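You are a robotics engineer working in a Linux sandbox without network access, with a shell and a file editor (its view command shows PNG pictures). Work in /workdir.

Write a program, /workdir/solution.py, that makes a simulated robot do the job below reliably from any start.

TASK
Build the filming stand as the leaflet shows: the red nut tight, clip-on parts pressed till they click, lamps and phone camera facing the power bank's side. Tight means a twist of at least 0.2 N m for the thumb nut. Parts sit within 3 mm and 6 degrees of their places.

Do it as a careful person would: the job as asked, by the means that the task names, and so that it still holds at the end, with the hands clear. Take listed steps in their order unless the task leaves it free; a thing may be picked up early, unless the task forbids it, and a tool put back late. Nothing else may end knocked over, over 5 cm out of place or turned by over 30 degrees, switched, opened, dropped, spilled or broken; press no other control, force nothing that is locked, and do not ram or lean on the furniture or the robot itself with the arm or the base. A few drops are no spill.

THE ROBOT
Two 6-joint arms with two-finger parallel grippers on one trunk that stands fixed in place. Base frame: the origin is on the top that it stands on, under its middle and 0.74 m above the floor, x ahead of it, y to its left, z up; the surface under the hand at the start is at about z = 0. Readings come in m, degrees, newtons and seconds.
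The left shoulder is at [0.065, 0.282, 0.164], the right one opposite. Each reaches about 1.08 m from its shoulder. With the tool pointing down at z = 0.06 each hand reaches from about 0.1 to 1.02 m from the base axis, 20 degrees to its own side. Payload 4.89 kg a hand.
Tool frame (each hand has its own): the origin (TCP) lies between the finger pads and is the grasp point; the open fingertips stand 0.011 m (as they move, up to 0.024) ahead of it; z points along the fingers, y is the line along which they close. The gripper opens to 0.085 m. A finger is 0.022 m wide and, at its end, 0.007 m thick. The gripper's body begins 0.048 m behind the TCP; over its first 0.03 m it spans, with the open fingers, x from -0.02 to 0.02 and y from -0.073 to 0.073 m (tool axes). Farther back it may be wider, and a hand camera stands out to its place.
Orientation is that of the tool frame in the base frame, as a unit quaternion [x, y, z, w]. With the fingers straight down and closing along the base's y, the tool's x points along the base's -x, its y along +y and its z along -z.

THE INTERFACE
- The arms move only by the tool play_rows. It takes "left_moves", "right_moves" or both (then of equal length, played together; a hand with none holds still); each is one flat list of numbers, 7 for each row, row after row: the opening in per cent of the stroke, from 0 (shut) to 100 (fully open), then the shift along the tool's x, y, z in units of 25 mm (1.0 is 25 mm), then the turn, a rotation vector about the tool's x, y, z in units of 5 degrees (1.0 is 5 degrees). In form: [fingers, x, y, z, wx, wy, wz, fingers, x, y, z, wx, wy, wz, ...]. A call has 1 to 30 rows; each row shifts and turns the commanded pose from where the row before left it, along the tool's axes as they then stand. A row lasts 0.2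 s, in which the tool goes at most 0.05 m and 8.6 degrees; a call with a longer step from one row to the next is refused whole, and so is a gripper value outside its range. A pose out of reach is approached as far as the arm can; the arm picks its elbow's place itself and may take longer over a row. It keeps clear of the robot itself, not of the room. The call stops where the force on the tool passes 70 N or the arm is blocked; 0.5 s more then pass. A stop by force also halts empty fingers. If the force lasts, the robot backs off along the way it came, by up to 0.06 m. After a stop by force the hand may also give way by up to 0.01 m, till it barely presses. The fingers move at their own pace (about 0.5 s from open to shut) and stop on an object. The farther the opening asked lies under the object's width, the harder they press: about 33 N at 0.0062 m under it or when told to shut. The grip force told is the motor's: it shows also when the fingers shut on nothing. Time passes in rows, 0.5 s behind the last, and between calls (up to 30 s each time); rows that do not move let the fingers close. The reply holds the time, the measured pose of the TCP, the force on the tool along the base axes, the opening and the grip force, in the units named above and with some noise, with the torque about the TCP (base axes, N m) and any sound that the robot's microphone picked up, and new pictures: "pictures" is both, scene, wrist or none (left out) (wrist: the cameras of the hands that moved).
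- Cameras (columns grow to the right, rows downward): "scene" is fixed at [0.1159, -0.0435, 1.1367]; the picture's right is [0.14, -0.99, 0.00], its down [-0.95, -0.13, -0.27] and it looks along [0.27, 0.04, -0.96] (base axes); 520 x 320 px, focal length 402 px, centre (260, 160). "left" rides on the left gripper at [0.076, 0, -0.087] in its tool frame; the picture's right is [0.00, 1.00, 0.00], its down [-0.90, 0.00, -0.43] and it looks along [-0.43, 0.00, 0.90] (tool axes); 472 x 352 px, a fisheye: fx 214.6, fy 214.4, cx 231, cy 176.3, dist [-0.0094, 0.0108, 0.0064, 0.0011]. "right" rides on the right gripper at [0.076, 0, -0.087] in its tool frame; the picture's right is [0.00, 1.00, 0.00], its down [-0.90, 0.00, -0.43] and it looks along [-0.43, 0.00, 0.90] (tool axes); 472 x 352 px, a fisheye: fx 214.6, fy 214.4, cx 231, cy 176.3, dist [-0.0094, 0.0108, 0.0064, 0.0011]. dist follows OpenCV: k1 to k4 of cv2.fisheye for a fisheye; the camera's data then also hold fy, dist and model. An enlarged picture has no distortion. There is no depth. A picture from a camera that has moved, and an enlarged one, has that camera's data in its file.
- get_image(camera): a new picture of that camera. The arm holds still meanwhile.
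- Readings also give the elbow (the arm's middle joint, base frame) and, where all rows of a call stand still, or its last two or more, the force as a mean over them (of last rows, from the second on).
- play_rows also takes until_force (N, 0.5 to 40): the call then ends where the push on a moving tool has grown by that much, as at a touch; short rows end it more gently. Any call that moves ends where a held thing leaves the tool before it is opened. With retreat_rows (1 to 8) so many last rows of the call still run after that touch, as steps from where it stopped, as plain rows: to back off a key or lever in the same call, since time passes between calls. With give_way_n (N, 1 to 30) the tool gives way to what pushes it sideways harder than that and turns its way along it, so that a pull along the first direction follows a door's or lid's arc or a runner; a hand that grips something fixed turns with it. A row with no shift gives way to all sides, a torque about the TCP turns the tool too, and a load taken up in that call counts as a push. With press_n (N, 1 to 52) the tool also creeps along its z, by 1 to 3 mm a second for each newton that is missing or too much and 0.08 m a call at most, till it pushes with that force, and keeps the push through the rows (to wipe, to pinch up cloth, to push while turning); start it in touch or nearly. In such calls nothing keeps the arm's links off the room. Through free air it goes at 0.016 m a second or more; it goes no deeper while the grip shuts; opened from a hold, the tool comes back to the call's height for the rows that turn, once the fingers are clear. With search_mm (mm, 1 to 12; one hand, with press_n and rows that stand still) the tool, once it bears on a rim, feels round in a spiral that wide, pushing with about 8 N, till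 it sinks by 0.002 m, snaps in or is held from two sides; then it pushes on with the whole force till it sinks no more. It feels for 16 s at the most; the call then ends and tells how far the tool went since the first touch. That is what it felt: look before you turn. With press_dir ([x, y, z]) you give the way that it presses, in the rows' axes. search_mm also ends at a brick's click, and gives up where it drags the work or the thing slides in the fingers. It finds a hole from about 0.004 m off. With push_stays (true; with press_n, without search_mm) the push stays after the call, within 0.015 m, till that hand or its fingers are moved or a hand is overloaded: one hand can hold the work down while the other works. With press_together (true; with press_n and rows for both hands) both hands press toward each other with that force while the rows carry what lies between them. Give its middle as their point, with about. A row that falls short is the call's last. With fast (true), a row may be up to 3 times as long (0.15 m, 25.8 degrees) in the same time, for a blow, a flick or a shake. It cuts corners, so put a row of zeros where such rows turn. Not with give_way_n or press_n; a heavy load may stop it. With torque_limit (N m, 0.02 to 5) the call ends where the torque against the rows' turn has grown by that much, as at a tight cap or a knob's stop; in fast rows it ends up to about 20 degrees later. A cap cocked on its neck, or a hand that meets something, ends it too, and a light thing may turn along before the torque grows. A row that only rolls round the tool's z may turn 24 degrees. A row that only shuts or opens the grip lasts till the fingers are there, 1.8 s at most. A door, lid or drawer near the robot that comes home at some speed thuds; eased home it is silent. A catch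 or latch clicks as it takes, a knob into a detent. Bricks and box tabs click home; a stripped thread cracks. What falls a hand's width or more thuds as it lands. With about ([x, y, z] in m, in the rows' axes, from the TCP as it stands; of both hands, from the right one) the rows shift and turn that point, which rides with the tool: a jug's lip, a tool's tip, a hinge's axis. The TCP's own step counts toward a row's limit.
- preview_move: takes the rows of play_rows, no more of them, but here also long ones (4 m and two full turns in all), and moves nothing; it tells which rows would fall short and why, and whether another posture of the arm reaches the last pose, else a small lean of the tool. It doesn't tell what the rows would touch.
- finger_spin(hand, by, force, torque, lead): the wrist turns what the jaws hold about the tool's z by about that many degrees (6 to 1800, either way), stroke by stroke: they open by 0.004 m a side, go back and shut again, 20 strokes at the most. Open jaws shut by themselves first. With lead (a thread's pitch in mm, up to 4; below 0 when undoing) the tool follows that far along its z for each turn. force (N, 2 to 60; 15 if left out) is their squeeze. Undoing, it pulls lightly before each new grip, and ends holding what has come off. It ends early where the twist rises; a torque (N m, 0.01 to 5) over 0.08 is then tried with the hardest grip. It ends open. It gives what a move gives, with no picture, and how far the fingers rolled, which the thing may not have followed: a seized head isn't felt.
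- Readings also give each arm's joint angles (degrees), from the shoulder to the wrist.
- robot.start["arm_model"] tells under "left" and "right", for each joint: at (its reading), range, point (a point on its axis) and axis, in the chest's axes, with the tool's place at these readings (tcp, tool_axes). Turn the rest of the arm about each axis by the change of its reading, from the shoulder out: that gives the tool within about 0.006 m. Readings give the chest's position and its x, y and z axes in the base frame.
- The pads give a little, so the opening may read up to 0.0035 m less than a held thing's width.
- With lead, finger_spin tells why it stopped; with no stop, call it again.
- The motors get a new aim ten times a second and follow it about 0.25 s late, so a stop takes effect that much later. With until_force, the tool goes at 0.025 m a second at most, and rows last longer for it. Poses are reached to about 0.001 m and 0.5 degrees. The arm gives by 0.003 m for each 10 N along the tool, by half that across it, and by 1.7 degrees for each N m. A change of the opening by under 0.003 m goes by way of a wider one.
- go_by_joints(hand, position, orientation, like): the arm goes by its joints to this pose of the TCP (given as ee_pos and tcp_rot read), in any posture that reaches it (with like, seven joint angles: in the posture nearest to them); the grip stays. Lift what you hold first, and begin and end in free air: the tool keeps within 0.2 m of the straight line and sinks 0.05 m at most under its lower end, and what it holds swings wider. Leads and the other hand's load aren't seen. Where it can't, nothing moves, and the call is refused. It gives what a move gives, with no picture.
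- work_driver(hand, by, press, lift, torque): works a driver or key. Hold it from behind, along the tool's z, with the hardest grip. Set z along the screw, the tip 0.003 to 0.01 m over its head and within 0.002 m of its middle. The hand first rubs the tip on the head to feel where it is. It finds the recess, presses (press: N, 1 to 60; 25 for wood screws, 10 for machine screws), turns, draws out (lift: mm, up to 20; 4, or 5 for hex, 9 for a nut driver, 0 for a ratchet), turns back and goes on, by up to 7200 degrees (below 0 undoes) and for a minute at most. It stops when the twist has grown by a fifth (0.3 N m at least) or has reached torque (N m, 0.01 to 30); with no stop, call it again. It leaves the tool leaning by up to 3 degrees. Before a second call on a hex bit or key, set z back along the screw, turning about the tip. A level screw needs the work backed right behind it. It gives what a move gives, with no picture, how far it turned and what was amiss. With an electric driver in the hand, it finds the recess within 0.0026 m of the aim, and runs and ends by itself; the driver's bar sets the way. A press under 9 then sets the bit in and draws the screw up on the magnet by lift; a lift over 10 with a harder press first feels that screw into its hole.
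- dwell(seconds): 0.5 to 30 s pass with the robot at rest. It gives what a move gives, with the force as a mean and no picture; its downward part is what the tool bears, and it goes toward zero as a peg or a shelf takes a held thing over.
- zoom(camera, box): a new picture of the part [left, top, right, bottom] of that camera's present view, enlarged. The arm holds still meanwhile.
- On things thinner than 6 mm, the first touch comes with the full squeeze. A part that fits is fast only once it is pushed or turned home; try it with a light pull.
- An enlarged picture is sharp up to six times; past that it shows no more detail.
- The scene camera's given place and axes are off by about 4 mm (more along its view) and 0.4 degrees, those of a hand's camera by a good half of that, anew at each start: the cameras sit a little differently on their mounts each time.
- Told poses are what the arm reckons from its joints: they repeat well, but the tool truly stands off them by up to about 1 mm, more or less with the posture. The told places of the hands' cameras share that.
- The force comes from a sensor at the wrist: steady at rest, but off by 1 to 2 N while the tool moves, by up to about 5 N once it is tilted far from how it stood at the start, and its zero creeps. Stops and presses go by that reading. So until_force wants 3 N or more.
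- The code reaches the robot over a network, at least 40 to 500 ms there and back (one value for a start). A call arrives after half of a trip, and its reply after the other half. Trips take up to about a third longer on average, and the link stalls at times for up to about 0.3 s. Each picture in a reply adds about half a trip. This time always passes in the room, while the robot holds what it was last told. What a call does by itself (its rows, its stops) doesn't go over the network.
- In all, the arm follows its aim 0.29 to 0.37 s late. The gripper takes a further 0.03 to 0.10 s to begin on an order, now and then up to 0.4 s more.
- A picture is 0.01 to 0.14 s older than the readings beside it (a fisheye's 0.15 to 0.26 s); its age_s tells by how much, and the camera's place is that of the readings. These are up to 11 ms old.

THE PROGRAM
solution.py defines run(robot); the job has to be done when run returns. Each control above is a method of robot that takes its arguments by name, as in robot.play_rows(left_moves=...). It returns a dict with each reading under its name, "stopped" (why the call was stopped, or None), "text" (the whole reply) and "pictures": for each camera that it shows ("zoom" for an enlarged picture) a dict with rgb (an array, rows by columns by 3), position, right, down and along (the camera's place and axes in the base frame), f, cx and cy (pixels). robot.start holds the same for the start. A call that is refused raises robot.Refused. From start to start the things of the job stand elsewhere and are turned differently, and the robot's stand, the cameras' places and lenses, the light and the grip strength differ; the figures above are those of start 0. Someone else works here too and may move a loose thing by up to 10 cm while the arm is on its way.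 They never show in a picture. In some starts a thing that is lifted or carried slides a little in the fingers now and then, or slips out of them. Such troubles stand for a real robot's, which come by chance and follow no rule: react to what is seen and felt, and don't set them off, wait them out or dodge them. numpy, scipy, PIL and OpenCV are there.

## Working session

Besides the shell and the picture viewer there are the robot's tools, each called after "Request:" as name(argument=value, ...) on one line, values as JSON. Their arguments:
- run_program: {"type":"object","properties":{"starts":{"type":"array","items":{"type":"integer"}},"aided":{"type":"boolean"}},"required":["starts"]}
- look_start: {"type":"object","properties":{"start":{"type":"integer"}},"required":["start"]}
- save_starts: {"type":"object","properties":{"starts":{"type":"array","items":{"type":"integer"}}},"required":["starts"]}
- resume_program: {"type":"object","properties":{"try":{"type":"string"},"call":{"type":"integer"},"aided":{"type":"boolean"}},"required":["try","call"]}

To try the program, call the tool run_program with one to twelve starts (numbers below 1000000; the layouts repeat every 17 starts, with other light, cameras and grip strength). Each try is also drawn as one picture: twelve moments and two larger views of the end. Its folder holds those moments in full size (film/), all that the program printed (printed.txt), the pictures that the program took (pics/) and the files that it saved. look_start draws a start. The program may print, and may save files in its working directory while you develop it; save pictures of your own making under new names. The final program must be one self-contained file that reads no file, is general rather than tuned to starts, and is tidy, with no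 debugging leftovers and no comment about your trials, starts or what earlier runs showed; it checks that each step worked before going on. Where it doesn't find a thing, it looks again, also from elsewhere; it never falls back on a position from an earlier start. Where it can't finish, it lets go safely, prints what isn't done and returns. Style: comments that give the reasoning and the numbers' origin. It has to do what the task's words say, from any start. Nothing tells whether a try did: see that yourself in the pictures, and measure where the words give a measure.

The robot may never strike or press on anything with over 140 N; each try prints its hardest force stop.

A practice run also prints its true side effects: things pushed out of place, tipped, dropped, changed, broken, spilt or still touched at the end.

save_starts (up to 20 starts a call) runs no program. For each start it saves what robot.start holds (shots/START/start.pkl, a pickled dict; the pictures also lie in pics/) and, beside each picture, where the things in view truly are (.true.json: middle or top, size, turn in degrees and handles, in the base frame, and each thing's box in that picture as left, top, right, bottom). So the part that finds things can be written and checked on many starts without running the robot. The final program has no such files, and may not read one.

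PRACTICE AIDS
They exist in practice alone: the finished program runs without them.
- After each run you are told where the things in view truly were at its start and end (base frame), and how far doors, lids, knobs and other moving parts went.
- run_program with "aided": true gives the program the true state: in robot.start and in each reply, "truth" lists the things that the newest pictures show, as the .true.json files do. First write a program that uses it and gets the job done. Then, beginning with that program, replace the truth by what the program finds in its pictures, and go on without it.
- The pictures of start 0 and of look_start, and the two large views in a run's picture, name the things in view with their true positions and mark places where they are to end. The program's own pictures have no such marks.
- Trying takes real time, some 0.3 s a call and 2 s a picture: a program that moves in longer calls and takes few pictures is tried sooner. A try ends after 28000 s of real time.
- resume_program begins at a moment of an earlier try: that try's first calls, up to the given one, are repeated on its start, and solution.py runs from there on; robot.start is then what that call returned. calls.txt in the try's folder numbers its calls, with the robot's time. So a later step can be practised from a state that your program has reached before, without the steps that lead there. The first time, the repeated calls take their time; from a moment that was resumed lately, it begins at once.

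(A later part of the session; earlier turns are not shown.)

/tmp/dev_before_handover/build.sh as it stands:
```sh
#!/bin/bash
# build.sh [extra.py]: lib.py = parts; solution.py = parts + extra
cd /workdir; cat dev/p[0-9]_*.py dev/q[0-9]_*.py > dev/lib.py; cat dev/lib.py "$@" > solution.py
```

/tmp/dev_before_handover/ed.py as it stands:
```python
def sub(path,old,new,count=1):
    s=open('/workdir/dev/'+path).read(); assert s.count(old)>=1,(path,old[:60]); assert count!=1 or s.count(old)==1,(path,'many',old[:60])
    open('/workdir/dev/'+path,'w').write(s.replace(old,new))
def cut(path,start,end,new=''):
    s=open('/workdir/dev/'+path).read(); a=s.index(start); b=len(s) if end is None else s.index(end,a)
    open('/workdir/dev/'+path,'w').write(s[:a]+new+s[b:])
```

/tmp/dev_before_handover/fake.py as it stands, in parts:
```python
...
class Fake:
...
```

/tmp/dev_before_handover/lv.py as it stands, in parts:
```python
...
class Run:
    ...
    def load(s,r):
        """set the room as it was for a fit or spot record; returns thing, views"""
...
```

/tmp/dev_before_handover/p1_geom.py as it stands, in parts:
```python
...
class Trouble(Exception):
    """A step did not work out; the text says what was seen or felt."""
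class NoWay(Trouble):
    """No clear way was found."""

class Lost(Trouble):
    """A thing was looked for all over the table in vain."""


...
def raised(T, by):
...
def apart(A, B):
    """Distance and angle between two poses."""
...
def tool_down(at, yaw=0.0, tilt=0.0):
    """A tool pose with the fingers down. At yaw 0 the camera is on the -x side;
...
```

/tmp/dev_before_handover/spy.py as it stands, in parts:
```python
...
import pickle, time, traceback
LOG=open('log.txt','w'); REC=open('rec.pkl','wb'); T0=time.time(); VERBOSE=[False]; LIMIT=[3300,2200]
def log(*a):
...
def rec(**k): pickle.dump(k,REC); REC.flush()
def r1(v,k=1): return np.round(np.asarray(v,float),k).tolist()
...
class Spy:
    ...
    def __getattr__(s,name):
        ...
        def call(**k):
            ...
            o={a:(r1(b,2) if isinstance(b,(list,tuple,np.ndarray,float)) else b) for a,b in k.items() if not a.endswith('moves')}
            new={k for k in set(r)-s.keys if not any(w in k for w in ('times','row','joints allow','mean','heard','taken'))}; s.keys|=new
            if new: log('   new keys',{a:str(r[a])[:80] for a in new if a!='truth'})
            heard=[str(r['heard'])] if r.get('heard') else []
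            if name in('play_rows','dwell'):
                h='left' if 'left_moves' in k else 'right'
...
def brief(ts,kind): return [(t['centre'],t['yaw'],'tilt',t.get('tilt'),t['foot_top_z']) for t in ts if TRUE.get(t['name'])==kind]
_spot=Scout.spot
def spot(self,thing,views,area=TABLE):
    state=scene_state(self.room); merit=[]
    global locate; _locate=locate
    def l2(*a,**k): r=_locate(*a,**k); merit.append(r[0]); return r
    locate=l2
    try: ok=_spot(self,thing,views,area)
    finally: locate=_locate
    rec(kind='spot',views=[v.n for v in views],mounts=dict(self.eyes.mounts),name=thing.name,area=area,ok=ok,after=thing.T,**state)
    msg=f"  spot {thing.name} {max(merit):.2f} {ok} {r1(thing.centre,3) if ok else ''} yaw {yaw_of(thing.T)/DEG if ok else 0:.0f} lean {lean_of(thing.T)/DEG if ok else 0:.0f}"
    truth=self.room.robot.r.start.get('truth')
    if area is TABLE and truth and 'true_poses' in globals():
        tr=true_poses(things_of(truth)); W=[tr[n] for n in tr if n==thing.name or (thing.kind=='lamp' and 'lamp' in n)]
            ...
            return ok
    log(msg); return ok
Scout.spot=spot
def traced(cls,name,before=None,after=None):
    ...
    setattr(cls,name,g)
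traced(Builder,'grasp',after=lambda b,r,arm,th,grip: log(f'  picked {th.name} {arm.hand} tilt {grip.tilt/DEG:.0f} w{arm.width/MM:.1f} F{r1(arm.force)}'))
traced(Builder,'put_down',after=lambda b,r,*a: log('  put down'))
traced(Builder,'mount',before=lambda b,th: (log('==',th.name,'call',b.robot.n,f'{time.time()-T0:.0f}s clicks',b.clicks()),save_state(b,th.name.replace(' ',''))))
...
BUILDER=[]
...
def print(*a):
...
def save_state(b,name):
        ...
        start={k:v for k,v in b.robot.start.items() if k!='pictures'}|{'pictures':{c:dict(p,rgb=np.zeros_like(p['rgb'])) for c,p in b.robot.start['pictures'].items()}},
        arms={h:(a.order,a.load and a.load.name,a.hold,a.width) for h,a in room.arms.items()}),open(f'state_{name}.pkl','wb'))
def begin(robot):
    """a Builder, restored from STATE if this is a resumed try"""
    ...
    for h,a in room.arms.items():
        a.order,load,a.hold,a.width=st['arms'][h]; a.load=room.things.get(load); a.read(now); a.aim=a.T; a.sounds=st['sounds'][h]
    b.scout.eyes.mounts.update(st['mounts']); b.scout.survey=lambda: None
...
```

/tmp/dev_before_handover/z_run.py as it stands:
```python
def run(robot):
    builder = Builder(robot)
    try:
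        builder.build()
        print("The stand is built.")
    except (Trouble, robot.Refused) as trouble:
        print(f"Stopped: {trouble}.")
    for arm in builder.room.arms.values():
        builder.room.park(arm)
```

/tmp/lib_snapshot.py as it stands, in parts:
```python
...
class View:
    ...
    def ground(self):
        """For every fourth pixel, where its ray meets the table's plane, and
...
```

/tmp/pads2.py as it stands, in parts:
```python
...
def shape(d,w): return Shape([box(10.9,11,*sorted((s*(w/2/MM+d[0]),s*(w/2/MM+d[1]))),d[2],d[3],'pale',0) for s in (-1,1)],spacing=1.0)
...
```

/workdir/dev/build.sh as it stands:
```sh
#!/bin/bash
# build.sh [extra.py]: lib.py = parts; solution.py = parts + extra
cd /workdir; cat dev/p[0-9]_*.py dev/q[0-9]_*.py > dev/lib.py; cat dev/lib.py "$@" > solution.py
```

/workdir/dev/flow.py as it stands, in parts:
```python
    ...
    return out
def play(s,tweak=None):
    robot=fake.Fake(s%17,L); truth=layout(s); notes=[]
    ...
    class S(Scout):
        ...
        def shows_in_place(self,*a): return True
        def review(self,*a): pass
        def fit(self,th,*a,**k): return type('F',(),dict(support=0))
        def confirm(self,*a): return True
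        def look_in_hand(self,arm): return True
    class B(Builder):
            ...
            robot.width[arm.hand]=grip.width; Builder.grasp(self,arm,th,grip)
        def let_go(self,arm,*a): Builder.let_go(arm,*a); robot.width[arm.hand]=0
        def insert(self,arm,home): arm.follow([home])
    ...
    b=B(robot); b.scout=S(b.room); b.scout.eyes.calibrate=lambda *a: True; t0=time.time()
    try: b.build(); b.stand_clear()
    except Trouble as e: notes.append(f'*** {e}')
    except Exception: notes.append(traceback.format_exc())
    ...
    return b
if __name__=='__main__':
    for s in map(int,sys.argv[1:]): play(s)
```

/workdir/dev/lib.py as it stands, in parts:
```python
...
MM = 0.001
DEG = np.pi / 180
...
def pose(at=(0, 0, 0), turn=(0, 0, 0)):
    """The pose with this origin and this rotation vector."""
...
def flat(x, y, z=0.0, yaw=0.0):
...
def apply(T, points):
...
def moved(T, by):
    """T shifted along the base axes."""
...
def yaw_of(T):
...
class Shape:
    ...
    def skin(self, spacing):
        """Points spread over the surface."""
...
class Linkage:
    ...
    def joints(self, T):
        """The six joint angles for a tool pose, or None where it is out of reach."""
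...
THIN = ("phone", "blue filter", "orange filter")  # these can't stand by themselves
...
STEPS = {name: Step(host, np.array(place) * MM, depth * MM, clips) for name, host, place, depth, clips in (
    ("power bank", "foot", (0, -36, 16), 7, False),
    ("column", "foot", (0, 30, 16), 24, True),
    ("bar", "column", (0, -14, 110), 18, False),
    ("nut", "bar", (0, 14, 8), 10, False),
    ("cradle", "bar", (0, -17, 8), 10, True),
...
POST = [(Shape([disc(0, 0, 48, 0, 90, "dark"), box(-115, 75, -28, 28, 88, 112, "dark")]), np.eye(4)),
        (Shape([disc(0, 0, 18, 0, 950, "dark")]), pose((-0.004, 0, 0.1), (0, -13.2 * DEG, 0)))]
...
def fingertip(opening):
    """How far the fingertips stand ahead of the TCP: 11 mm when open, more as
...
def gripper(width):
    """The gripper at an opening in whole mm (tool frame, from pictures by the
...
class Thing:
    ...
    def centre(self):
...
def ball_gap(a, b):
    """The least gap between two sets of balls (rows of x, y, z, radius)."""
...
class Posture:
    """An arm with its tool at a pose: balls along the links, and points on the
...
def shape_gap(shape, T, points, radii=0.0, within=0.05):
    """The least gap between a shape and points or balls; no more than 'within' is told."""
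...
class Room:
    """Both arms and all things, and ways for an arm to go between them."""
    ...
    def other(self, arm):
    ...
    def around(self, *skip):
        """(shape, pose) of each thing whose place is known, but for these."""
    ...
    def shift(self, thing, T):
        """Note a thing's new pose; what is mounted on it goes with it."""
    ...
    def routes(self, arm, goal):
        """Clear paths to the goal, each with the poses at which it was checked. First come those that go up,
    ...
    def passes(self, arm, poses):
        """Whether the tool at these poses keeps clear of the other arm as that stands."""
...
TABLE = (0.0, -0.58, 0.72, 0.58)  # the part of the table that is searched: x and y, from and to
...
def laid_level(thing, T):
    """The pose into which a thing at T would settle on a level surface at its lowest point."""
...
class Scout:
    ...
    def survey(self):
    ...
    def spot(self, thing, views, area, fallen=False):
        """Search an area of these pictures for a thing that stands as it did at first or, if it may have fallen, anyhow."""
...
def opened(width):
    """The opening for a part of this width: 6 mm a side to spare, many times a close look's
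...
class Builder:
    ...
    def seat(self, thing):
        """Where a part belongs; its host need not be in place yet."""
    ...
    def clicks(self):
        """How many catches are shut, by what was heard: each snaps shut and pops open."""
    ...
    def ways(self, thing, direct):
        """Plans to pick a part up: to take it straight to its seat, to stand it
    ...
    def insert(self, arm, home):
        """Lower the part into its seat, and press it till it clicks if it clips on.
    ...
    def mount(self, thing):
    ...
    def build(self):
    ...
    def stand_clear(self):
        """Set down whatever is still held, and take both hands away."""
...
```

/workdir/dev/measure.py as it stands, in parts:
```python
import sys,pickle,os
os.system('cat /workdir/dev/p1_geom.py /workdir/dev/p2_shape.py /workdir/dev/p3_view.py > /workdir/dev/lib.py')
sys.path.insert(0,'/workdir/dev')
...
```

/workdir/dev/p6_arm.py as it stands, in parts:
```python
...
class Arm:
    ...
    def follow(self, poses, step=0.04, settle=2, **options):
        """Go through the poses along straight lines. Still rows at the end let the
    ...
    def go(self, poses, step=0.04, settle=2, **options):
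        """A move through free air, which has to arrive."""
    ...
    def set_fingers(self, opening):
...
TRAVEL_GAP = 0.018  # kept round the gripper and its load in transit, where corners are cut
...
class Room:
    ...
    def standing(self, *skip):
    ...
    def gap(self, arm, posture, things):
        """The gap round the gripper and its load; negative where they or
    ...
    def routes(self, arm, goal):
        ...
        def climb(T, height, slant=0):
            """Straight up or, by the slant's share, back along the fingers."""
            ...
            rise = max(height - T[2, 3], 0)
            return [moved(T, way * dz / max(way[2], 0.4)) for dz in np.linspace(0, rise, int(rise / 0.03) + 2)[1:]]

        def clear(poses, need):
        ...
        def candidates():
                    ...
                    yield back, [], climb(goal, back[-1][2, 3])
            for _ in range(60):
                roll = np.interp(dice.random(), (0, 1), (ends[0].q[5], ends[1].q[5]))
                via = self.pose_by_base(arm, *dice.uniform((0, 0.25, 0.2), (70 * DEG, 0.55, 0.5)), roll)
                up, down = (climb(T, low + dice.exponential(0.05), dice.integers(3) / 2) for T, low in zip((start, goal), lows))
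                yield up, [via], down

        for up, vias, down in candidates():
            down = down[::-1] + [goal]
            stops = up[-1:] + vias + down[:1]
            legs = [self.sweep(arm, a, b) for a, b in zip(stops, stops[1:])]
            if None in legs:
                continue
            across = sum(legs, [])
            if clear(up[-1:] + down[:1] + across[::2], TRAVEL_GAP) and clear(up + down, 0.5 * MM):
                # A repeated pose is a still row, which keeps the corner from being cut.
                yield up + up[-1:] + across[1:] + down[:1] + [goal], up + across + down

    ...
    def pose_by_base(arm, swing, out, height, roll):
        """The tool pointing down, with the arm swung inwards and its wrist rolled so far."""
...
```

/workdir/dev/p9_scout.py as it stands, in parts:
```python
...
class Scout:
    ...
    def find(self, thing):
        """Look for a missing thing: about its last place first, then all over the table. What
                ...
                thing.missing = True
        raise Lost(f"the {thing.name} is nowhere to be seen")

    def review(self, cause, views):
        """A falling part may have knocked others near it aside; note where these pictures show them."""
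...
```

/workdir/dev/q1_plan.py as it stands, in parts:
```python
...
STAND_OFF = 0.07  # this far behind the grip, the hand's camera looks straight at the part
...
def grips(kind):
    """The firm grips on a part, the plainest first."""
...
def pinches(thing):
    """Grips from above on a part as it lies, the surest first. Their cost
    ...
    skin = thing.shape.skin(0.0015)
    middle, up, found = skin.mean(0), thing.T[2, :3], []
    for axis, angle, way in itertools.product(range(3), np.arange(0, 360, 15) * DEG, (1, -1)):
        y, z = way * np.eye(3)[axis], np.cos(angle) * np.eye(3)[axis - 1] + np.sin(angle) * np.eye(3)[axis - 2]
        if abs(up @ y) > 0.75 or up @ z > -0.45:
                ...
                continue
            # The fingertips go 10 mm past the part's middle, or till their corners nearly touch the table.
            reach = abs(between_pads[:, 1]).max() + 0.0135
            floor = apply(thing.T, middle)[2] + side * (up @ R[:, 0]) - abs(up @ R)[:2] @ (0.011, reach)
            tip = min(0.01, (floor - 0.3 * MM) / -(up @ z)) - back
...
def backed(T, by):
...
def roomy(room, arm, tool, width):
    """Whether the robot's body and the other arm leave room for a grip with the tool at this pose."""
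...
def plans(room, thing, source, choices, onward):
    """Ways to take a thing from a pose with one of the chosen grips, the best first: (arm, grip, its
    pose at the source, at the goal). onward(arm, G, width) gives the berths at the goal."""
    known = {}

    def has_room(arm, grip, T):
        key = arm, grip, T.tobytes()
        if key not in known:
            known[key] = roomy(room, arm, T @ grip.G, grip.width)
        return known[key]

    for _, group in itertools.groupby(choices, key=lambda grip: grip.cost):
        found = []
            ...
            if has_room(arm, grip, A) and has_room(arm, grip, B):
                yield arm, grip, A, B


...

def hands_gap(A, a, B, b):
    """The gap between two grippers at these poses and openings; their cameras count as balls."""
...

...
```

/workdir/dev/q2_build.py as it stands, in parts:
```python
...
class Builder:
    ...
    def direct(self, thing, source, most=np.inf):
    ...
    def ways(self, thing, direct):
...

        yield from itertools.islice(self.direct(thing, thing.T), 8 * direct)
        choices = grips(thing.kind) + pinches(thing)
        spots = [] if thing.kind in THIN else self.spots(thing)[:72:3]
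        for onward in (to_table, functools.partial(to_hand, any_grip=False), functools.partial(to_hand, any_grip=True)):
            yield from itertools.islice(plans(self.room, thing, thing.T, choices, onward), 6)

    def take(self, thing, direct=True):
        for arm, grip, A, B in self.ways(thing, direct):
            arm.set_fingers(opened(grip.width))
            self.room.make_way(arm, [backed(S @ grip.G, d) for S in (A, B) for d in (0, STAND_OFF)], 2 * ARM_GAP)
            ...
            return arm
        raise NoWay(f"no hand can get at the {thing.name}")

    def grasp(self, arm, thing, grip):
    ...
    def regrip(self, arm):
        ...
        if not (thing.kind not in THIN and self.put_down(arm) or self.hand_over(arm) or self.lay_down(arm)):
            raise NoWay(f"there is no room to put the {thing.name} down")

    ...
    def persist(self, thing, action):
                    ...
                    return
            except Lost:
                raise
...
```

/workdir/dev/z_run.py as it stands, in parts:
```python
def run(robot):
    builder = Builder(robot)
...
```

```bash
cd /workdir
grep -A14 '== cradle' runs/024_start55/log.txt | cut -c1-260 | head -c 2000; cat > /tmp/t.py <<'EOF'
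import sys; sys.path.insert(0,'/workdir/dev')
from lv import *
import pickle
st=pickle.load(open('/workdir/runs/024_start55/state_cradle.pkl','rb'))
robot=fake.Fake(4,L); b=Builder(robot); room=b.room; room.least_swing={}
for k,t in room.things.items(): t.T=st['T'][k]; t.host=room.things.get(st['host'][k]); t.missing=st['missing'][k]
th=room.things['cradle']; print(np.round(th.T[:3,3],3),yaw_of(th.T)/DEG)
for n,t in room.things.items():
    if t is not th and t.T is not None and np.linalg.norm(t.centre-th.centre)<.25: print(n,np.round(t.centre,3))
for arm,g,A,B in itertools.islice(b.ways(th,True),26):
    p=Posture(arm,A@g.G,opened(g.width)); base=np.array([[*room.other(arm).linkage.base,0.066]])
    print(arm.hand,round(g.width/MM),round(g.cost,1),g.firm,'tilt',round(np.arccos(-g.G[2,2])/DEG),np.round(p.q/DEG),'own',round(p.own_gap/MM),'obase',round(ball_gap(p.balls,base)/MM))
EOF
timeout 300 python3 /tmp/t.py | head -c 4000
```

```text
== cradle call 308 1063s clicks 1
   new keys {'left hand would fall short': "row 9, 10 (row 9: the arm would meet the robot's body; short by 0.019 m and 0.0 "}
   new keys {'right hand would fall short': "row 30 (row 30: the arm would meet the robot's body; short by 0.015 m and 0.0 de"}
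!! Trying again: no hand can get at the cradle.
!! Trying again: no hand can get at the cradle.
!! Trying again: no hand can get at the cradle.
!! Trying again: no hand can get at the cradle.
!! Trying again: no hand can get at the cradle.
!! Trying again: no hand can get at the cradle.
Traceback (most recent call last):
  File "solution.py", line 2126, in run
    b.build(); log('DONE',b.robot.n,f'{time.time()-T0:.0f}s clicks',b.clicks())
    ~~~~~~~^^
  File "solution.py", line 1975, in build
    self.mount(self.things[name])
[ 0.184  0.477 -0.   ] 124.63280976467313
blue filter [0.383 0.402 0.044]
right 20 3.0 True tilt 30 [ 66.  56.  62. 134.  65. 125.] own 286 obase 41
right 20 3.0 True tilt 30 [ 66.  56.  62. 134.  65. 125.] own 286 obase 41
left 20 3.0 True tilt 45 [-11. -13. 161. 125. 130. -58.] own 24 obase 557
left 20 3.0 True tilt 45 [-11. -13. 161. 125. 130. -58.] own 24 obase 557
right 20 3.0 True tilt 45 [ 63.  57.  68. 151.  52. -52.] own 290 obase 49
left 20 3.0 True tilt 45 [-11. -13. 161. 125. 130. 122.] own 24 obase 557
right 20 3.0 True tilt 45 [ 63.  57.  68. 151.  52. 128.] own 290 obase 49
right 20 3.0 True tilt 45 [ 63.  57.  68. 151.  52. 128.] own 290 obase 49
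left 20 3.0 True tilt 45 [-11. -13. 161. 125. 130. -58.] own 24 obase 557
left 20 3.0 True tilt 45 [-11. -13. 161. 125. 130. -58.] own 24 obase 557
right 20 3.0 True tilt 30 [ 66.  56.  62. 134.  65. 125.] own 286 obase 41
right 20 3.0 True tilt 45 [ 63.  57.  68. 151.  52. 128.] own 290 obase 49
left 20 3.0 True tilt 45 [-11. -13. 161. 125. 130. 122.] own 24 obase 557
right 20 3.0 True tilt 45 [ 63.  57.  68. 151.  52. -52.] own 290 obase 49
right 20 3.0 True tilt 30 [ 66.  56.  62. 134.  65. 125.] own 286 obase 41
left 20 4.0 True tilt 45 [ -7. -11. 158. 122. 129. -54.] own 35 obase 556
right 20 4.0 True tilt 30 [ 66.  56.  62. 134.  65. -55.] own 286 obase 41
right 20 4.0 True tilt 45 [ 62.  56.  70. 151.  51. 126.] own 290 obase 56
left 20 5.0 True tilt 60 [  1.   5. 152. 111. 135. -35.] own 42 obase 554
right 20 5.0 True tilt 45 [ 62.  56.  70. 151.  51. -54.] own 290 obase 57
right 20 3.0 True tilt 30 [ 66.  56.  62. 134.  65. 125.] own 286 obase 41
left 20 4.0 True tilt 45 [ -7. -11. 158. 122. 129. -54.] own 35 obase 556
right 20 4.0 True tilt 30 [ 66.  56.  62. 134.  65. -55.] own 286 obase 41
right 20 4.0 True tilt 45 [ 62.  56.  70. 151.  51. 126.] own 290 obase 56
left 20 5.0 True tilt 60 [  1.   5. 152. 111. 135. -35.] own 42 obase 554
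right 20 5.0 True tilt 45 [ 62.  56.  70. 151.  51. -54.] own 290 obase 57
```

```bash
cd /workdir; cat > /tmp/e.py <<'EOF'
import sys; sys.path.insert(0,'/workdir/dev')
from ed import *
cut('q1_plan.py','    known = {}\n\n    def has_room','    for _, group in itertools.groupby','''    known = {}

    def has_room(arm, grip, T):
        key = arm, grip, T.tobytes()
        if key not in known:
            known[key] = roomy(room, arm, T @ grip.G, grip.width)
        return known[key]

''')
sub('q1_plan.py','''                yield arm, grip, A, B
''','''                known[arm, grip, A.tobytes()] = False  # each way to grip it is given once
                yield arm, grip, A, B
''')
sub('flow.py','def play(s,tweak=None):','def play(s,tweak=None,job=None):')
sub('flow.py','    try: b.build(); b.stand_clear()\n','    try: job(b,truth,notes) if job else (b.build(),b.stand_clear())\n')
EOF
python3 /tmp/e.py; dev/build.sh; cat > dev/recover.py <<'EOF'
"""recover.py first last [part]: offline recovery from a random fall"""
import sys; sys.path.insert(0,'/workdir/dev')
from flow import *
def case(seed,only=None):
    rng=np.random.default_rng(seed); names=list(STEPS); name=only or names[seed%12]
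    def job(b,truth,notes):
        room=b.room; room.least_swing={}
        for n,T in truth.items(): room.shift(room.things[n],T)
        for n in names[:names.index(name)]:
            t=room.things[n]; t.T=b.seat(t); t.host=room.things[STEPS[n].host]
        th=room.things[name]; a,c=th.centre[:2],b.seat(th)[:2,3]
        for k in range(2000):
            R=Rotation.create_group('O')[int(rng.integers(24))]
            T=laid_level(th,pose((0,0,-1),(Rotation.from_rotvec((0,0,rng.uniform(0,6.28)))*R).as_rotvec()))
            p=apply(T,th.skin); size=np.ptp(p,axis=0)
            if size[2]>1.3*np.sort(th.shape.high-th.shape.low)[1] or th.kind in THIN and size[2]>0.012 or name=='bar' and size[2]>0.03: continue
            if th.shape.round.all() and abs(T[2,2])<0.9: T=T@flat(0,0,0,np.arctan2(T[2,1],T[2,0]))
            at=a+rng.random()*(c-a)+rng.normal(0,0.05,2); T=moved(T,(*(at-apply(T,th.shape.centre)[:2]),0)); p=apply(T,th.skin)
            if min(shape_gap(s,W,p) for s,W in room.around(th)+POST)>0.001 and np.hypot(p[:,0]-.06,abs(p[:,1])-.42).min()>0.08 and p[:,0].min()>0: break
        th.T=T; near=min((shape_gap(t.shape,t.T,p),t.name) for t in room.things.values() if t is not th)
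        notes.append(f'#{seed} [{name} up{np.round(T[2,:3]).astype(int).tolist()} at {np.round(th.centre[:2],2)} {near[1]} {near[0]/MM:.0f}]')
        b.mount(th)
    return play(seed%17,job=job)
if __name__=='__main__':
    for seed in range(int(sys.argv[1]),int(sys.argv[2])): case(seed,*sys.argv[3:])
EOF
export OMP_NUM_THREADS=1 OPENBLAS_NUM_THREADS=1; pkill -f det.py; (timeout 560 python3 dev/recover.py 0 24 > /tmp/r1.txt 2>&1 &  timeout 560 python3 dev/recover.py 24 48 > /tmp/r2.txt 2>&1; wait); cat /tmp/r1.txt /tmp/r2.txt | sed 's/!!Trying again: no hand can get at the [a-z ]*\. /N/g' | cut -c1-220 | head -c 7000
```

```text
0 0s calls 25 #0 [power bank up[0, 0, 1] at [0.29 0.45] bar 50] power :l44
1 0s calls 24 #1 [column up[0, 1, 0] at [0.49 0.2 ] bar 16] column:r36/30
2 1s calls 23 #2 [bar up[0, 0, 1] at [ 0.39 -0.21] bar rest 17] bar:r56
3 1s calls 22 #3 [nut up[0, 0, 1] at [ 0.24 -0.28] left lamp 32] nut:l27
4 9s calls 41 #4 [cradle up[0, -1, 0] at [0.14 0.35] bar 50] cradle:l31/90? DOWN cradle:r72/15
5 7s calls 42 #5 [microphone up[1, 0, 0] at [ 0.35 -0.13] windshield 26] microp:r16/120? DOWN microp:l16
6 6s calls 47 #6 [left lamp up[-1, 0, 0] at [0.26 0.05] foot 33] left l:r34/60? DOWN left l:r54
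7 0s calls 24 #7 [right lamp up[0, 0, 1] at [ 0.32 -0.25] bar 50] right :l54
8 1s calls 24 #8 [windshield up[1, 0, 0] at [ 0.26 -0.19] bar 50] windsh:r32/45
9 3s calls 42 #9 [blue filter up[0, -1, 0] at [0.38 0.41] block 29] blue f:l46/90? blue f:r3
10 4s calls 45 #10 [orange filter up[0, -1, 0] at [0.33 0.12] bar 50] orange:l46/90? orange:r3
11 4s calls 42 #11 [phone up[0, 1, 0] at [0.35 0.14] block 10] phone:l66/90? phone:r8/30
12 0s calls 24 #12 [power bank up[0, 0, 1] at [0.23 0.31] column 39] power :r44/15
13 0s calls 23 #13 [column up[-1, 0, 0] at [0.34 0.4 ] bar 50] column:l36/30
14 0s calls 24 #14 [bar up[0, 0, 1] at [0.45 0.24] foot 8] bar:l56
15 5s calls 46 #15 [nut up[0, 0, -1] at [ 0.25 -0.02] foot 8] nut:r27/45 DOWN nut:l27
16 9s calls 42 #16 [cradle up[0, 1, 0] at [0.26 0.34] block 20] cradle:r72/90 DOWN cradle:l20
0 0s calls 22 #17 [microphone up[1, 0, 0] at [ 0.24 -0.15] bar 50] microp:r16/90
1 0s calls 22 #18 [left lamp up[-1, 0, 0] at [ 0.35 -0.18] bar 50] left l:r26/30
2 0s calls 23 #19 [right lamp up[0, 0, 1] at [ 0.29 -0.31] bar 50] right :r54
3 0s calls 23 #20 [windshield up[1, 0, 0] at [ 0.48 -0.32] bar rest 46] windsh:r32/45
4 3s calls 48 #21 [blue filter up[0, 1, 0] at [0.48 0.16] block 16] blue f:l46/90? blue f:r3
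5 8s calls 0 #22 [orange filter up[0, -1, 0] at [0.35 0.16] foot 4] NNNNNNNNNNNN*** 12 tries at the orange filter failed
6 4s calls 51 #23 [phone up[0, -1, 0] at [0.36 0.04] foot 2] phone:l66/90? phone:r8
7 21s calls 41 #24 [power bank up[0, -1, 0] at [0.24 0.08] foot 16] power :r22/90? DOWN power :l44/15
8 0s calls 23 #25 [column up[0, 1, 0] at [0.35 0.22] foot 18] column:l36/45
9 104s calls 0 #26 [bar up[0, 0, 1] at [ 0.41 -0.08] foot -8] NNNNNNNNNNNN*** 12 tries at the bar failed
10 1s calls 21 #27 [nut up[0, 0, -1] at [ 0.38 -0.15] bar 50] nut:r27
11 4s calls 45 #28 [cradle up[0, 1, 0] at [0.24 0.09] foot 17] cradle:l72/60? DOWN cradle:l20
12 0s calls 22 #29 [microphone up[1, 0, 0] at [ 0.25 -0.11] bar 50] microp:r16/90
13 0s calls 22 #30 [left lamp up[0, 0, 1] at [ 0.36 -0.3 ] bar 50] left l:r54
14 18s calls 41 #31 [right lamp up[-1, 0, 0] at [ 0.31 -0.01] foot 7] right :r34/90? DOWN right :l54/15
15 1s calls 23 #32 [windshield up[1, 0, 0] at [ 0.43 -0.22] bar 50] windsh:r32/30
16 3s calls 43 #33 [blue filter up[0, -1, 0] at [0.24 0.29] block 39] blue f:r46/90? blue f:l3
0 3s calls 47 #34 [orange filter up[0, 1, 0] at [0.35 0.36] block 9] orange:l46/90? orange:r3
```

```bash
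cd /workdir; export OMP_NUM_THREADS=1 OPENBLAS_NUM_THREADS=1; cat > /tmp/t.py <<'EOF'
import sys,signal,cProfile,pstats; sys.path.insert(0,'/workdir/dev')
from recover import *
def h(*a): raise KeyError('time')
signal.signal(signal.SIGALRM,h); signal.alarm(40)
p=cProfile.Profile(); p.enable(); case(35); p.disable(); pstats.Stats(p).sort_stats('cumtime').print_stats(16)
EOF
timeout 100 python3 /tmp/t.py | grep -v '^  File\|^    ' | cut -c1-150 | head -c 3500; timeout 100 python3 /tmp/t.py | grep 'lib.py:' | cut -c1-120 | head -16
```

```text
1 40s calls 20 #35 [phone up[0, 1, 0] at [0.3  0.16] block 18] phone:l66/90? Traceback (most recent call last):
KeyError: 'time'


   Ordered by: cumulative time
   List reduced from 482 to 16 due to restriction <16>

   ncalls  tottime  percall  cumtime  percall filename:lineno(function)
   112409    2.683    0.000   15.781    0.000 /workdir/dev/lib.py:976(shape_gap)


        1    0.000    0.000   39.948   39.948 /workdir/dev/lib.py:2317(mount)
        1    0.000    0.000   39.948   39.948 /workdir/dev/lib.py:2302(persist)
        1    0.000    0.000   39.948   39.948 /workdir/dev/lib.py:2318(action)
        1    0.000    0.000   36.710   36.710 /workdir/dev/lib.py:2110(regrip)
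        1    0.000    0.000   36.710   36.710 /workdir/dev/lib.py:2077(hand_over)
       10    0.000    0.000   35.860    3.586 /workdir/dev/lib.py:1175(travel)
       47    0.037    0.001   35.555    0.756 /workdir/dev/lib.py:1094(routes)
        9    0.001    0.000   27.597    3.066 /workdir/dev/lib.py:1200(park)
     4671    0.009    0.000   22.078    0.005 /workdir/dev/lib.py:1114(clear)
    15966    0.029    0.000   22.064    0.001 /workdir/dev/lib.py:1115(<genexpr>)
    13381    1.454    0.000   20.866    0.002 /workdir/dev/lib.py:1032(gap)
   112693    2.762    0.000   15.946    0.000 /workdir/dev/lib.py:976(shape_gap)
```

```bash
cd /workdir; export OMP_NUM_THREADS=1 OPENBLAS_NUM_THREADS=1; cat > /tmp/t.py <<'EOF'
import sys,signal; sys.path.insert(0,'/workdir/dev')
from recover import *
def h(*a): raise SystemExit
signal.signal(signal.SIGALRM,h); signal.alarm(40)
tr=Room.travel
def travel(self,arm,goal,then=()):
    t0=time.time(); info=f"{arm.hand} q{np.round(arm.q/DEG)} -> {np.round(goal[:3,3],2)} z{np.round(goal[:3,2],1)} q{np.round(arm.linkage.joints(goal)/DEG)}"
    try: tr(self,arm,goal,then); print('ok',info,f'{time.time()-t0:.0f}s')
    except NoWay: print('NO',info,f'{time.time()-t0:.0f}s routes',len(list(self.routes(arm,goal))),'goal passes',self.passes(arm,[goal])); raise
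Room.travel=travel
case(int(sys.argv[1]))
EOF
timeout 100 python3 /tmp/t.py 35 | head -c 3500
```

```text
ok left q[ 8.  9. 86. 96. 90.  8.] -> [0.28 0.18 0.09] z[ 0.2 -0.2 -1. ] q[ 19. -23. 154. 145.  85. -18.] 0s
NO left q[ 21. -10. 155. 160.  86. -17.] -> [ 0.37 -0.25  0.14] z[ 0.1 -0.7 -0.7] q[ 47.  32. 108. 183.  67. -93.] 3s routes 0 goal passes True
NO left q[ 21. -10. 155. 160.  86. -17.] -> [0.31 0.22 0.11] z[ 0.6  0.1 -0.8] q[ 36. -12. 158. 175. 117. -75.] 3s routes 0 goal passes True
NO left q[ 21. -10. 155. 160.  86. -17.] -> [0.46 0.02 0.12] z[-0.  -0.7 -0.7] q[  13.   13.  128.  151.   47. -150.] 3s routes 0 goal passes True
NO left q[ 21. -10. 155. 160.  86. -17.] -> [0.31 0.22 0.11] z[ 0.6  0.1 -0.8] q[ 36. -12. 158. 175. 117. -75.] 3s routes 0 goal passes True
NO left q[ 21. -10. 155. 160.  86. -17.] -> [ 0.37 -0.25  0.14] z[ 0.1 -0.7 -0.7] q[ 47.  32. 108. 183.  67. -93.] 3s routes 0 goal passes True
NO left q[ 21. -10. 155. 160.  86. -17.] -> [ 0.3  -0.23  0.22] z[ 0.6 -0.3 -0.7] q[ 67.  21. 103. 160. 115. -57.] 3s routes 0 goal passes True
NO left q[ 21. -10. 155. 160.  86. -17.] -> [ 0.37 -0.25  0.14] z[ 0.1 -0.7 -0.7] q[ 47.  32. 108. 183.  67. -93.] 3s routes 0 goal passes True
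NO left q[ 21. -10. 155. 160.  86. -17.] -> [0.31 0.22 0.11] z[ 0.6  0.1 -0.8] q[ 36. -12. 158. 175. 117. -75.] 3s routes 0 goal passes True
```

```bash
cd /workdir; export OMP_NUM_THREADS=1 OPENBLAS_NUM_THREADS=1; cat >> /tmp/t.py <<'EOF'
EOF
sed -i 's/raise$/print([round(self.gap(arm,self.posture(arm,raised(arm.T,h)),self.standing())\/MM) for h in np.arange(0,.3,.02)],[round(self.posture(arm,raised(arm.T,h)).own_gap\/MM) for h in np.arange(0,.3,.02)],[round(self.gap(arm,self.posture(arm,backed(arm.T,h)),self.standing())\/MM) for h in np.arange(0,.3,.02)],[round(self.gap(arm,self.posture(arm,T),self.standing())\/MM) for T in arm.trail[::-1]], np.round(self.things["foot"].T[:2,3],2),yaw_of(self.things["foot"].T)\/DEG); raise SystemExit/' /tmp/t.py; timeout 100 python3 /tmp/t.py 35 | head -c 3500
```

```text
ok left q[ 8.  9. 86. 96. 90.  8.] -> [0.28 0.18 0.09] z[ 0.2 -0.2 -1. ] q[ 19. -23. 154. 145.  85. -18.] 0s
NO left q[ 21. -10. 155. 160.  86. -17.] -> [ 0.37 -0.25  0.14] z[ 0.1 -0.7 -0.7] q[ 47.  32. 108. 183.  67. -93.] 3s routes 0 goal passes True
[4, 1, -1000, -1000, -1000, -1000, 1, 1, 2, 6, 17, 34, 50, 50, 50] [53, 63, 75, 87, 101, 113, 127, 139, 148, 158, 169, 181, 194, 208, 218] [4, 3, 3, 8, 11, -1000, 1, 2, 3, 6, 14, 27, 45, 50, 50] [10, 12, -1000, 2, 2, 11, 25, 25, 36, 46, 50, 50, 50, 50, 50, 50, 50, 50, 50, 50] [ 0.22 -0.01] -112.0
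```

```bash
cd /workdir; cat > /tmp/e.py <<'EOF'
import sys; sys.path.insert(0,'/workdir/dev')
from ed import *
sub('p6_arm.py','''            for _ in range(60):
                roll = np.interp(dice.random(), (0, 1), (ends[0].q[5], ends[1].q[5]))
                via = self.pose_by_base(arm, *dice.uniform((0, 0.25, 0.2), (70 * DEG, 0.55, 0.5)), roll)
                up, down = (climb(T, low + dice.exponential(0.05), dice.integers(3) / 2) for T, low in zip((start, goal), lows))
                yield up, [via], down
''','''            for k in range(120):
                roll = np.interp(dice.random(), (0, 1), (ends[0].q[5], ends[1].q[5]))
                via = self.pose_by_base(arm, *dice.uniform((0, 0.25, 0.2), (70 * DEG, 0.55, 0.5)), roll)
                # From under the bar, the way out is sideways.
                aside = [moved(start, shift) for shift in np.linspace(0, (*dice.normal(0, 0.04, 2), 0), 5)[:1 + k % 2 * 4]]
                up, down = (climb(T, low + dice.exponential(0.08), dice.integers(3) / 2) for T, low in zip((aside[-1], goal), lows))
                yield aside[1:] + up, [via] * (k % 3 > 0), down
''')
sub('p6_arm.py','''            down = down[::-1] + [goal]
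            stops = up[-1:] + vias + down[:1]
            legs''','''            down = down[::-1] + [goal]
            if not (clear(up[-1:] + down[:1], TRAVEL_GAP) and clear(up + down, 0.5 * MM)):
                continue
            stops = up[-1:] + vias + down[:1]
            legs''')
sub('p6_arm.py','''            if clear(up[-1:] + down[:1] + across[::2], TRAVEL_GAP) and clear(up + down, 0.5 * MM):
''','''            if clear(across[::2], TRAVEL_GAP):
''')
sub('p6_arm.py','''            return [moved(T, way * dz / max(way[2], 0.4)) for dz in np.linspace(0, rise, int(rise / 0.03) + 2)[1:]]''','''            return [moved(T, way * dz / max(way[2], 0.4)) for dz in np.linspace(0, rise, int(rise / 0.025) + 2)[1:]]''')
sub('q1_plan.py','''    middle, up, found = skin.mean(0), thing.T[2, :3], []
''','''    middle, up, found = skin.mean(0), thing.T[2, :3], []
    height = apply(thing.T, middle)[2] - max(apply(thing.T, skin)[:, 2].min(), 0)  # over what it lies on
''')
sub('q1_plan.py','''            # The fingertips go 10 mm past the part's middle, or till their corners nearly touch the table.''','''            # The fingertips go 10 mm past the part's middle, or till their corners nearly touch the ground.''')
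sub('q1_plan.py','floor = apply(thing.T, middle)[2] + side','floor = height + side')
sub('q1_plan.py','''def hands_gap(''','''def shoves(room, thing):
    """Ways to push a part with the shut fingertips to where it has more room: (arm, the tool's pose behind it, the shift)."""
    others, points, found = room.standing(thing), thing.points, []
    shadow = np.vstack([apply(T, shape.skin(0.01)) for shape, T in others + POST[:1]])[:, :2]
    for angle, length in itertools.product(np.arange(0, 360, 15) * DEG, (0.05, 0.09)):
        way = np.array([np.cos(angle), np.sin(angle), 0])
        end = points[::5, :2] + length * way[:2]
        if (end > (0.12, -0.5)).all() and (end < (0.6, 0.5)).all():
            blocked = any(shape_gap(shape, T, points + way * s * length + (0, 0, 0.004), within=MM) < -MM
                          for shape, T in others for s in (0.2, 0.5, 1))
            bases = min(np.linalg.norm(end - arm.linkage.base[:2], axis=1).min() - 0.14 for arm in room.arms.values())
            found.append((min(cdist(end, shadow).min(), bases, 0.04) - 0.05 * length - blocked, way, length))
    for _, way, length in sorted(found, key=lambda shove: -shove[0])[:16]:
        for tilt, yaw, arm in itertools.product((0, 30, -30, 55, -55), range(0, 180, 30), room.arms.values()):
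            at = tool_down((*thing.centre[:2], 0), np.arctan2(*way[1::-1]) + yaw * DEG, tilt * DEG) @ pose((0, 0, -fingertip(0)))
            at = raised(at, points[:, 2].min() + 0.7 * MM - apply(at, gripper(0)[1])[:, 2].min())
            behind = (moved(at, -way * d) for d in np.arange(0.01, 0.2, 0.004))
            start = next(T for T in behind if shape_gap(gripper(0)[0], T, points, within=0.004) > 0.003)
            stages = [(backed(start, d), others + [(thing.shape, thing.T)]) for d in (0, 0.02, STAND_OFF)]
            stages += [(backed(moved(start, way * s * length), d), others) for s, d in ((0.5, 0), (1, 0), (1, 0.03))]
            if all(room.gap(arm, Posture(arm, T, 0), things) > 0.8 * MM for T, things in stages):
                yield arm, start, way * length
                break


def hands_gap(''')
sub('q2_build.py','''        raise NoWay(f"no hand can get at the {thing.name}")
''','''        self.shove(thing)
        raise Trouble(f"the {thing.name} had to be pushed to where a hand can get at it")

    def shove(self, thing):
        for arm, start, shift in itertools.islice(shoves(self.room, thing), 8):
            arm.set_fingers(0)
            try:
                self.room.travel(arm, backed(start, STAND_OFF), then=[start, moved(start, shift)])
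            except NoWay:
                continue
            if not arm.follow([start], until_force=5) or apart(arm.T, start)[0] < 0.002:
                arm.follow([moved(arm.aim, shift)], step=0.005, until_force=10)
            thing.T, thing.missing = moved(thing.T, arm.T[:3, 3] - start[:3, 3]), True
            arm.go([backed(arm.T, 0.04)], step=0.01)
            return
        raise Hopeless(f"no hand can get at the {thing.name}")
''')
sub('p1_geom.py','''class Lost(Trouble):
    """A thing was looked for all over the table in vain."""''','''class Hopeless(Trouble):
    """All that could be tried has been."""''')
sub('p9_scout.py','raise Lost(','raise Hopeless(')
sub('q2_build.py','except Lost:','except Hopeless:')
sub('q2_build.py','raise NoWay(f"there is no room to put the {thing.name} down")','raise Hopeless(f"there is no room to put the {thing.name} down")')
sub('q2_build.py','''        yield from itertools.islice(self.direct(thing, thing.T), 8 * direct)
        choices = grips(thing.kind) + pinches(thing)
        spots = [] if thing.kind in THIN else self.spots(thing)[:72:3]
        for onward in (to_table, functools.partial(to_hand, any_grip=False), functools.partial(to_hand, any_grip=True)):
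            yield from itertools.islice(plans(self.room, thing, thing.T, choices, onward), 6)
''','''        yield from itertools.islice(self.direct(thing, thing.T, 5), 8 * direct)
        choices, spots = grips(thing.kind) + pinches(thing), [] if thing.kind in THIN else self.spots(thing)[:72:3]
        yield from itertools.islice(plans(self.room, thing, thing.T, choices, to_table), 12)
        yield from itertools.islice(self.direct(thing, thing.T), 12 * direct)
        for any_grip in (False, True):
            yield from itertools.islice(plans(self.room, thing, thing.T, choices, functools.partial(to_hand, any_grip=any_grip)), 6)
''')
sub('q2_build.py','''        for arm, grip, A, B in self.ways(thing, direct):
            arm.set_fingers''','''        """Pick a part up, and return the arm that holds it."""
        tried = []
        for arm, grip, A, B in self.ways(thing, direct):
            # Where there was no way, there is none close by either.
            if any(one is arm and (np.array(apart(T, A @ grip.G)) < (0.004, 5 * DEG)).all() for one, T in tried):
                continue
            tried.append((arm, A @ grip.G))
            arm.set_fingers''')
sub('flow.py',"        def review(self,*a): pass\n","        def review(self,*a): pass\n        def find(self,th): th.missing=False\n")
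EOF
python3 /tmp/e.py; dev/build.sh; export OMP_NUM_THREADS=1 OPENBLAS_NUM_THREADS=1; cat > /tmp/rr.sh <<'EOF'
#!/bin/bash
# rr.sh a b c : two processes
cd /workdir; export OMP_NUM_THREADS=1 OPENBLAS_NUM_THREADS=1
(timeout 560 python3 dev/recover.py $1 $2 $4 > /tmp/r1.txt 2>&1 &  timeout 560 python3 dev/recover.py $2 $3 $4 > /tmp/r2.txt 2>&1; wait)
cat /tmp/r1.txt /tmp/r2.txt | sed 's/!!Trying again: the [a-z ]* had to be pushed[a-z ]*\./SHOVE/g; s/^[0-9]* //; s/calls [0-9]* //' | grep -E "${SHOW:-SHOVE|\*\*\*|!!|Trace|^[0-9][0-9]+s}" | cut -c1-220 | head -c 6000; cat /tmp/r1.txt /tmp/r2.txt | wc -l
EOF
chmod +x /tmp/rr.sh; timeout 100 python3 dev/recover.py 22 23 | cut -c1-400; /tmp/rr.sh 35 75 115
```

```text
5 6s calls 66 #22 [orange filter up[0, -1, 0] at [0.35 0.16] foot 4] !!Trying again: the orange filter had to be pushed to where a hand can get at it. orange:l46/90? orange:r3
20s #36 [power bank up[0, 1, 0] at [ 0.26 -0.07] foot 12] power :r22/90? DOWN power :l44
11s #42 [left lamp up[1, 0, 0] at [0.35 0.19] foot 24] left l:l66/90? DOWN left l:r54/15
21s #51 [nut up[1, 0, 0] at [ 0.32 -0.03] right lamp 29] nut:r27/90 DOWN nut:l27
11s #53 [microphone up[1, 0, 0] at [ 0.15 -0.26] windshield 11] microp:r16/60? DOWN microp:l16
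23s #55 [right lamp up[0, 0, -1] at [ 0.38 -0.27] bar 50] right :r54/165? DOWN right :l26
14s #56 [windshield up[1, 0, 0] at [ 0.37 -0.15] bar 50] windsh:r32/105? DOWN windsh:l32
15s #60 [power bank up[0, 1, 0] at [0.55 0.16] leaflet 31] power :l22/90? DOWN power :r44/15
17s #64 [cradle up[0, 1, 0] at [0.38 0.02] block 9] cradle:r72/75? DOWN cradle:l20
18s #66 [left lamp up[0, 0, -1] at [ 0.38 -0.27] bar 50] left l:r54/165? DOWN left l:l26
19s #72 [power bank up[0, -1, 0] at [0.28 0.11] foot 7] power :l22/90? DOWN power :r44/15
13s #74 [bar up[0, 0, -1] at [ 0.5  -0.29] bar rest 9] bar:r56/150? DOWN bar:l56/15
12s #76 [cradle up[0, 1, 0] at [0.29 0.26] bar 50] cradle:l72/90 DOWN cradle:r20
19s #77 [microphone up[1, 0, 0] at [ 0.4  -0.26] left lamp 33] microp:r16/105? DOWN microp:l16/30
24s #79 [right lamp up[0, 0, -1] at [ 0.28 -0.16] foot 47] right :r54/165? DOWN right :l26
14s #84 [power bank up[0, -1, 0] at [0.13 0.1 ] bar 50] power :l22/90? DOWN power :r44/15
23s #87 [nut up[1, 0, 0] at [0.26 0.08] foot 21] nut:l26/45? DOWN nut:l27
11s #88 [cradle up[0, 1, 0] at [0.23 0.14] bar 50] cradle:r72/90
20s #90 [left lamp up[0, 0, -1] at [ 0.4  -0.22] windshield 7] left l:r54/165? DOWN left l:l26
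13s #91 [right lamp up[-1, 0, 0] at [ 0.29 -0.34] bar 50] right :r34/90? DOWN right :r54
12s #96 [power bank up[0, -1, 0] at [0.12 0.08] bar 50] power :r22/90? DOWN power :l44/15
14s #98 [bar up[0, 0, -1] at [ 0.41 -0.16] bar rest 2] bar:l56/150? DOWN bar:r56/45
19s #102 [left lamp up[0, 0, -1] at [ 0.28 -0.25] bar 50] left l:r54/165? DOWN left l:l26
16s #111 [nut up[1, 0, 0] at [ 0.27 -0.17] foot 15] nut:r27/75 DOWN nut:l27
80
```

```bash
cd /workdir; cat > /tmp/e.py <<'EOF'
import sys; sys.path.insert(0,'/workdir/dev')
from ed import *
sub('spy.py','def spot(self,thing,views,area=TABLE):','def spot(self,thing,views,area,fallen=False):')
sub('spy.py','merit.append(r[0]); return r','merit.append(r[:2]); return r')
sub('spy.py','ok=_spot(self,thing,views,area)','ok=_spot(self,thing,views,area,fallen)')
sub('spy.py','area=area,ok=ok,','area=area,fallen=fallen,ok=ok,')
sub('spy.py','{max(merit):.2f} {ok}','{r1(merit,2)} {len(views)}v {ok}')
sub('spy.py',"    if area is TABLE and truth and","    if len(views)>10 and truth and")
sub('spy.py',"    log(msg); return ok\n","    log(msg,'truth',brief(self.room.robot.last_truth,thing.kind)); return ok\n")
sub('spy.py',"tilt {grip.tilt/DEG:.0f} w{arm.width/MM:.1f}","tilt {np.arccos(np.clip(-grip.G[2,2],-1,1))/DEG:.0f}/{np.arccos(np.clip(-arm.T[2,2],-1,1))/DEG:.0f} {\"firm\" if grip.firm else \"pinch\"} #{b.robot.n} w{arm.width/MM:.1f}")
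sub('spy.py',"log('  put down'))","log('  put down',r,b.robot.n))\ntraced(Builder,'hand_over',before=lambda b,*a: log('  hand over...',b.robot.n),after=lambda b,r,*a: log('  handed',r,b.robot.n))\ntraced(Builder,'shove',before=lambda b,*a: log('  shove',b.robot.n))\ntraced(Builder,'press',before=lambda b,th,*a: log('  press',th.name,b.robot.n))\ntraced(Builder,'screw_down',after=lambda b,r,*a: log(f'  twist {r:.2f}',b.robot.n))")
sub('spy.py',"            if name in('play_rows','dwell'):","            if name=='preview_move':\n                h='left' if 'left_moves' in k else 'right'; short=r.get(h+' hand would fall short'); rec(kind='preview',n=s.n,hand=h,rows=k[h+'_moves'],short=short,arms={q:dict(T=a.aim,q=a.q,w=a.opening) for q,a in BUILDER[0].room.arms.items()})\n                if short: log(f'   #{s.n} preview {h[0]}',str(short).split('(')[-1][:70])\n            if name in('play_rows','dwell'):")
sub('spy.py',"('times','row',","('times','row','fall short',")
sub('spy.py',"(a.order,a.load and a.load.name,a.hold,a.width)","(a.order,a.load and a.load.name,a.hold,a.width,a.tries,a.trail)")
sub('spy.py',"a.order,load,a.hold,a.width=st['arms'][h];","a.order,load,a.hold,a.width,a.tries,a.trail=(*st['arms'][h],2,[])[:6];")
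sub('spy.py',"LIMIT=[3300,2200]","LIMIT=[3600,2600]")
EOF
python3 /tmp/e.py; cat > dev/x_run.py <<'EOF'
_run=run
def run(robot):
    global Builder
    b=begin(robot); Builder=lambda r: b
    try:
        _run(b.robot); log('END',b.robot.n,f'{time.time()-T0:.0f}s clicks',b.clicks())
    except Exception: log(traceback.format_exc())
EOF
sed -i 's/Builder.let_go(arm,\*a)/L.Builder.let_go(arm,*a)/' dev/flow.py; dev/build.sh dev/truth.py dev/spy.py dev/x_run.py; export OMP_NUM_THREADS=1 OPENBLAS_NUM_THREADS=1; python3 -m pyflakes solution.py 2>&1 | head; mkdir -p /tmp/w; cd /tmp/w; cat > t.py <<'EOF'
# real scout code on recorded views: survey end, review, shows_in_place
import sys,time; sys.path.insert(0,'/workdir/dev')
import lib as L, data
from lib import *
room,scout,views,truth=data.load(22,L); scout.overview=lambda u: views; scout.eyes.calibrate=lambda a: True
t0=time.time(); scout.survey(); print(time.time()-t0,[(n,round(np.linalg.norm(t.T[:3,3]-truth[n][:3,3])/MM)) for n,t in room.things.items()])
scout.circle=lambda c,h: views[-8:]
th=room.things['nut']; th.missing=True; scout.find(th); print(time.time()-t0,th.T[:3,3],truth['nut'][:3,3])
EOF
timeout 400 python3 t.py 2>&1 | tail -n 12 | head -c 2500; cd /workdir; timeout 200 python3 dev/flow.py 7 9 | head -c 1500
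```

```text
python3.13: No module named pyflakes
53.48710036277771 [('leaflet', 2), ('foot', 1), ('block', 1), ('bar rest', 2), ('power bank', 2), ('column', 1), ('bar', 4), ('nut', 2), ('cradle', 2), ('microphone', 1), ('left lamp', 147), ('right lamp', 148), ('windshield', 2), ('blue filter', 2), ('orange filter', 2), ('phone', 1)]
64.75464153289795 [ 3.28252166e-01 -1.11344703e-01  1.00606540e-04] [ 0.329 -0.111  0.   ]
7 10s calls 303 power :l44 column:l36 bar:r56 nut:r27 cradle:r20 microp:r16/15 left l:r54 right :r54 windsh:r32/15 blue f:l3 orange:l3 phone:l8
9 8s calls 302 power :l44 column:l36 bar:r56 nut:r27 cradle:r20/15 microp:r16 left l:r54 right :r54 windsh:r32 blue f:l3 orange:r3 phone:l8
```

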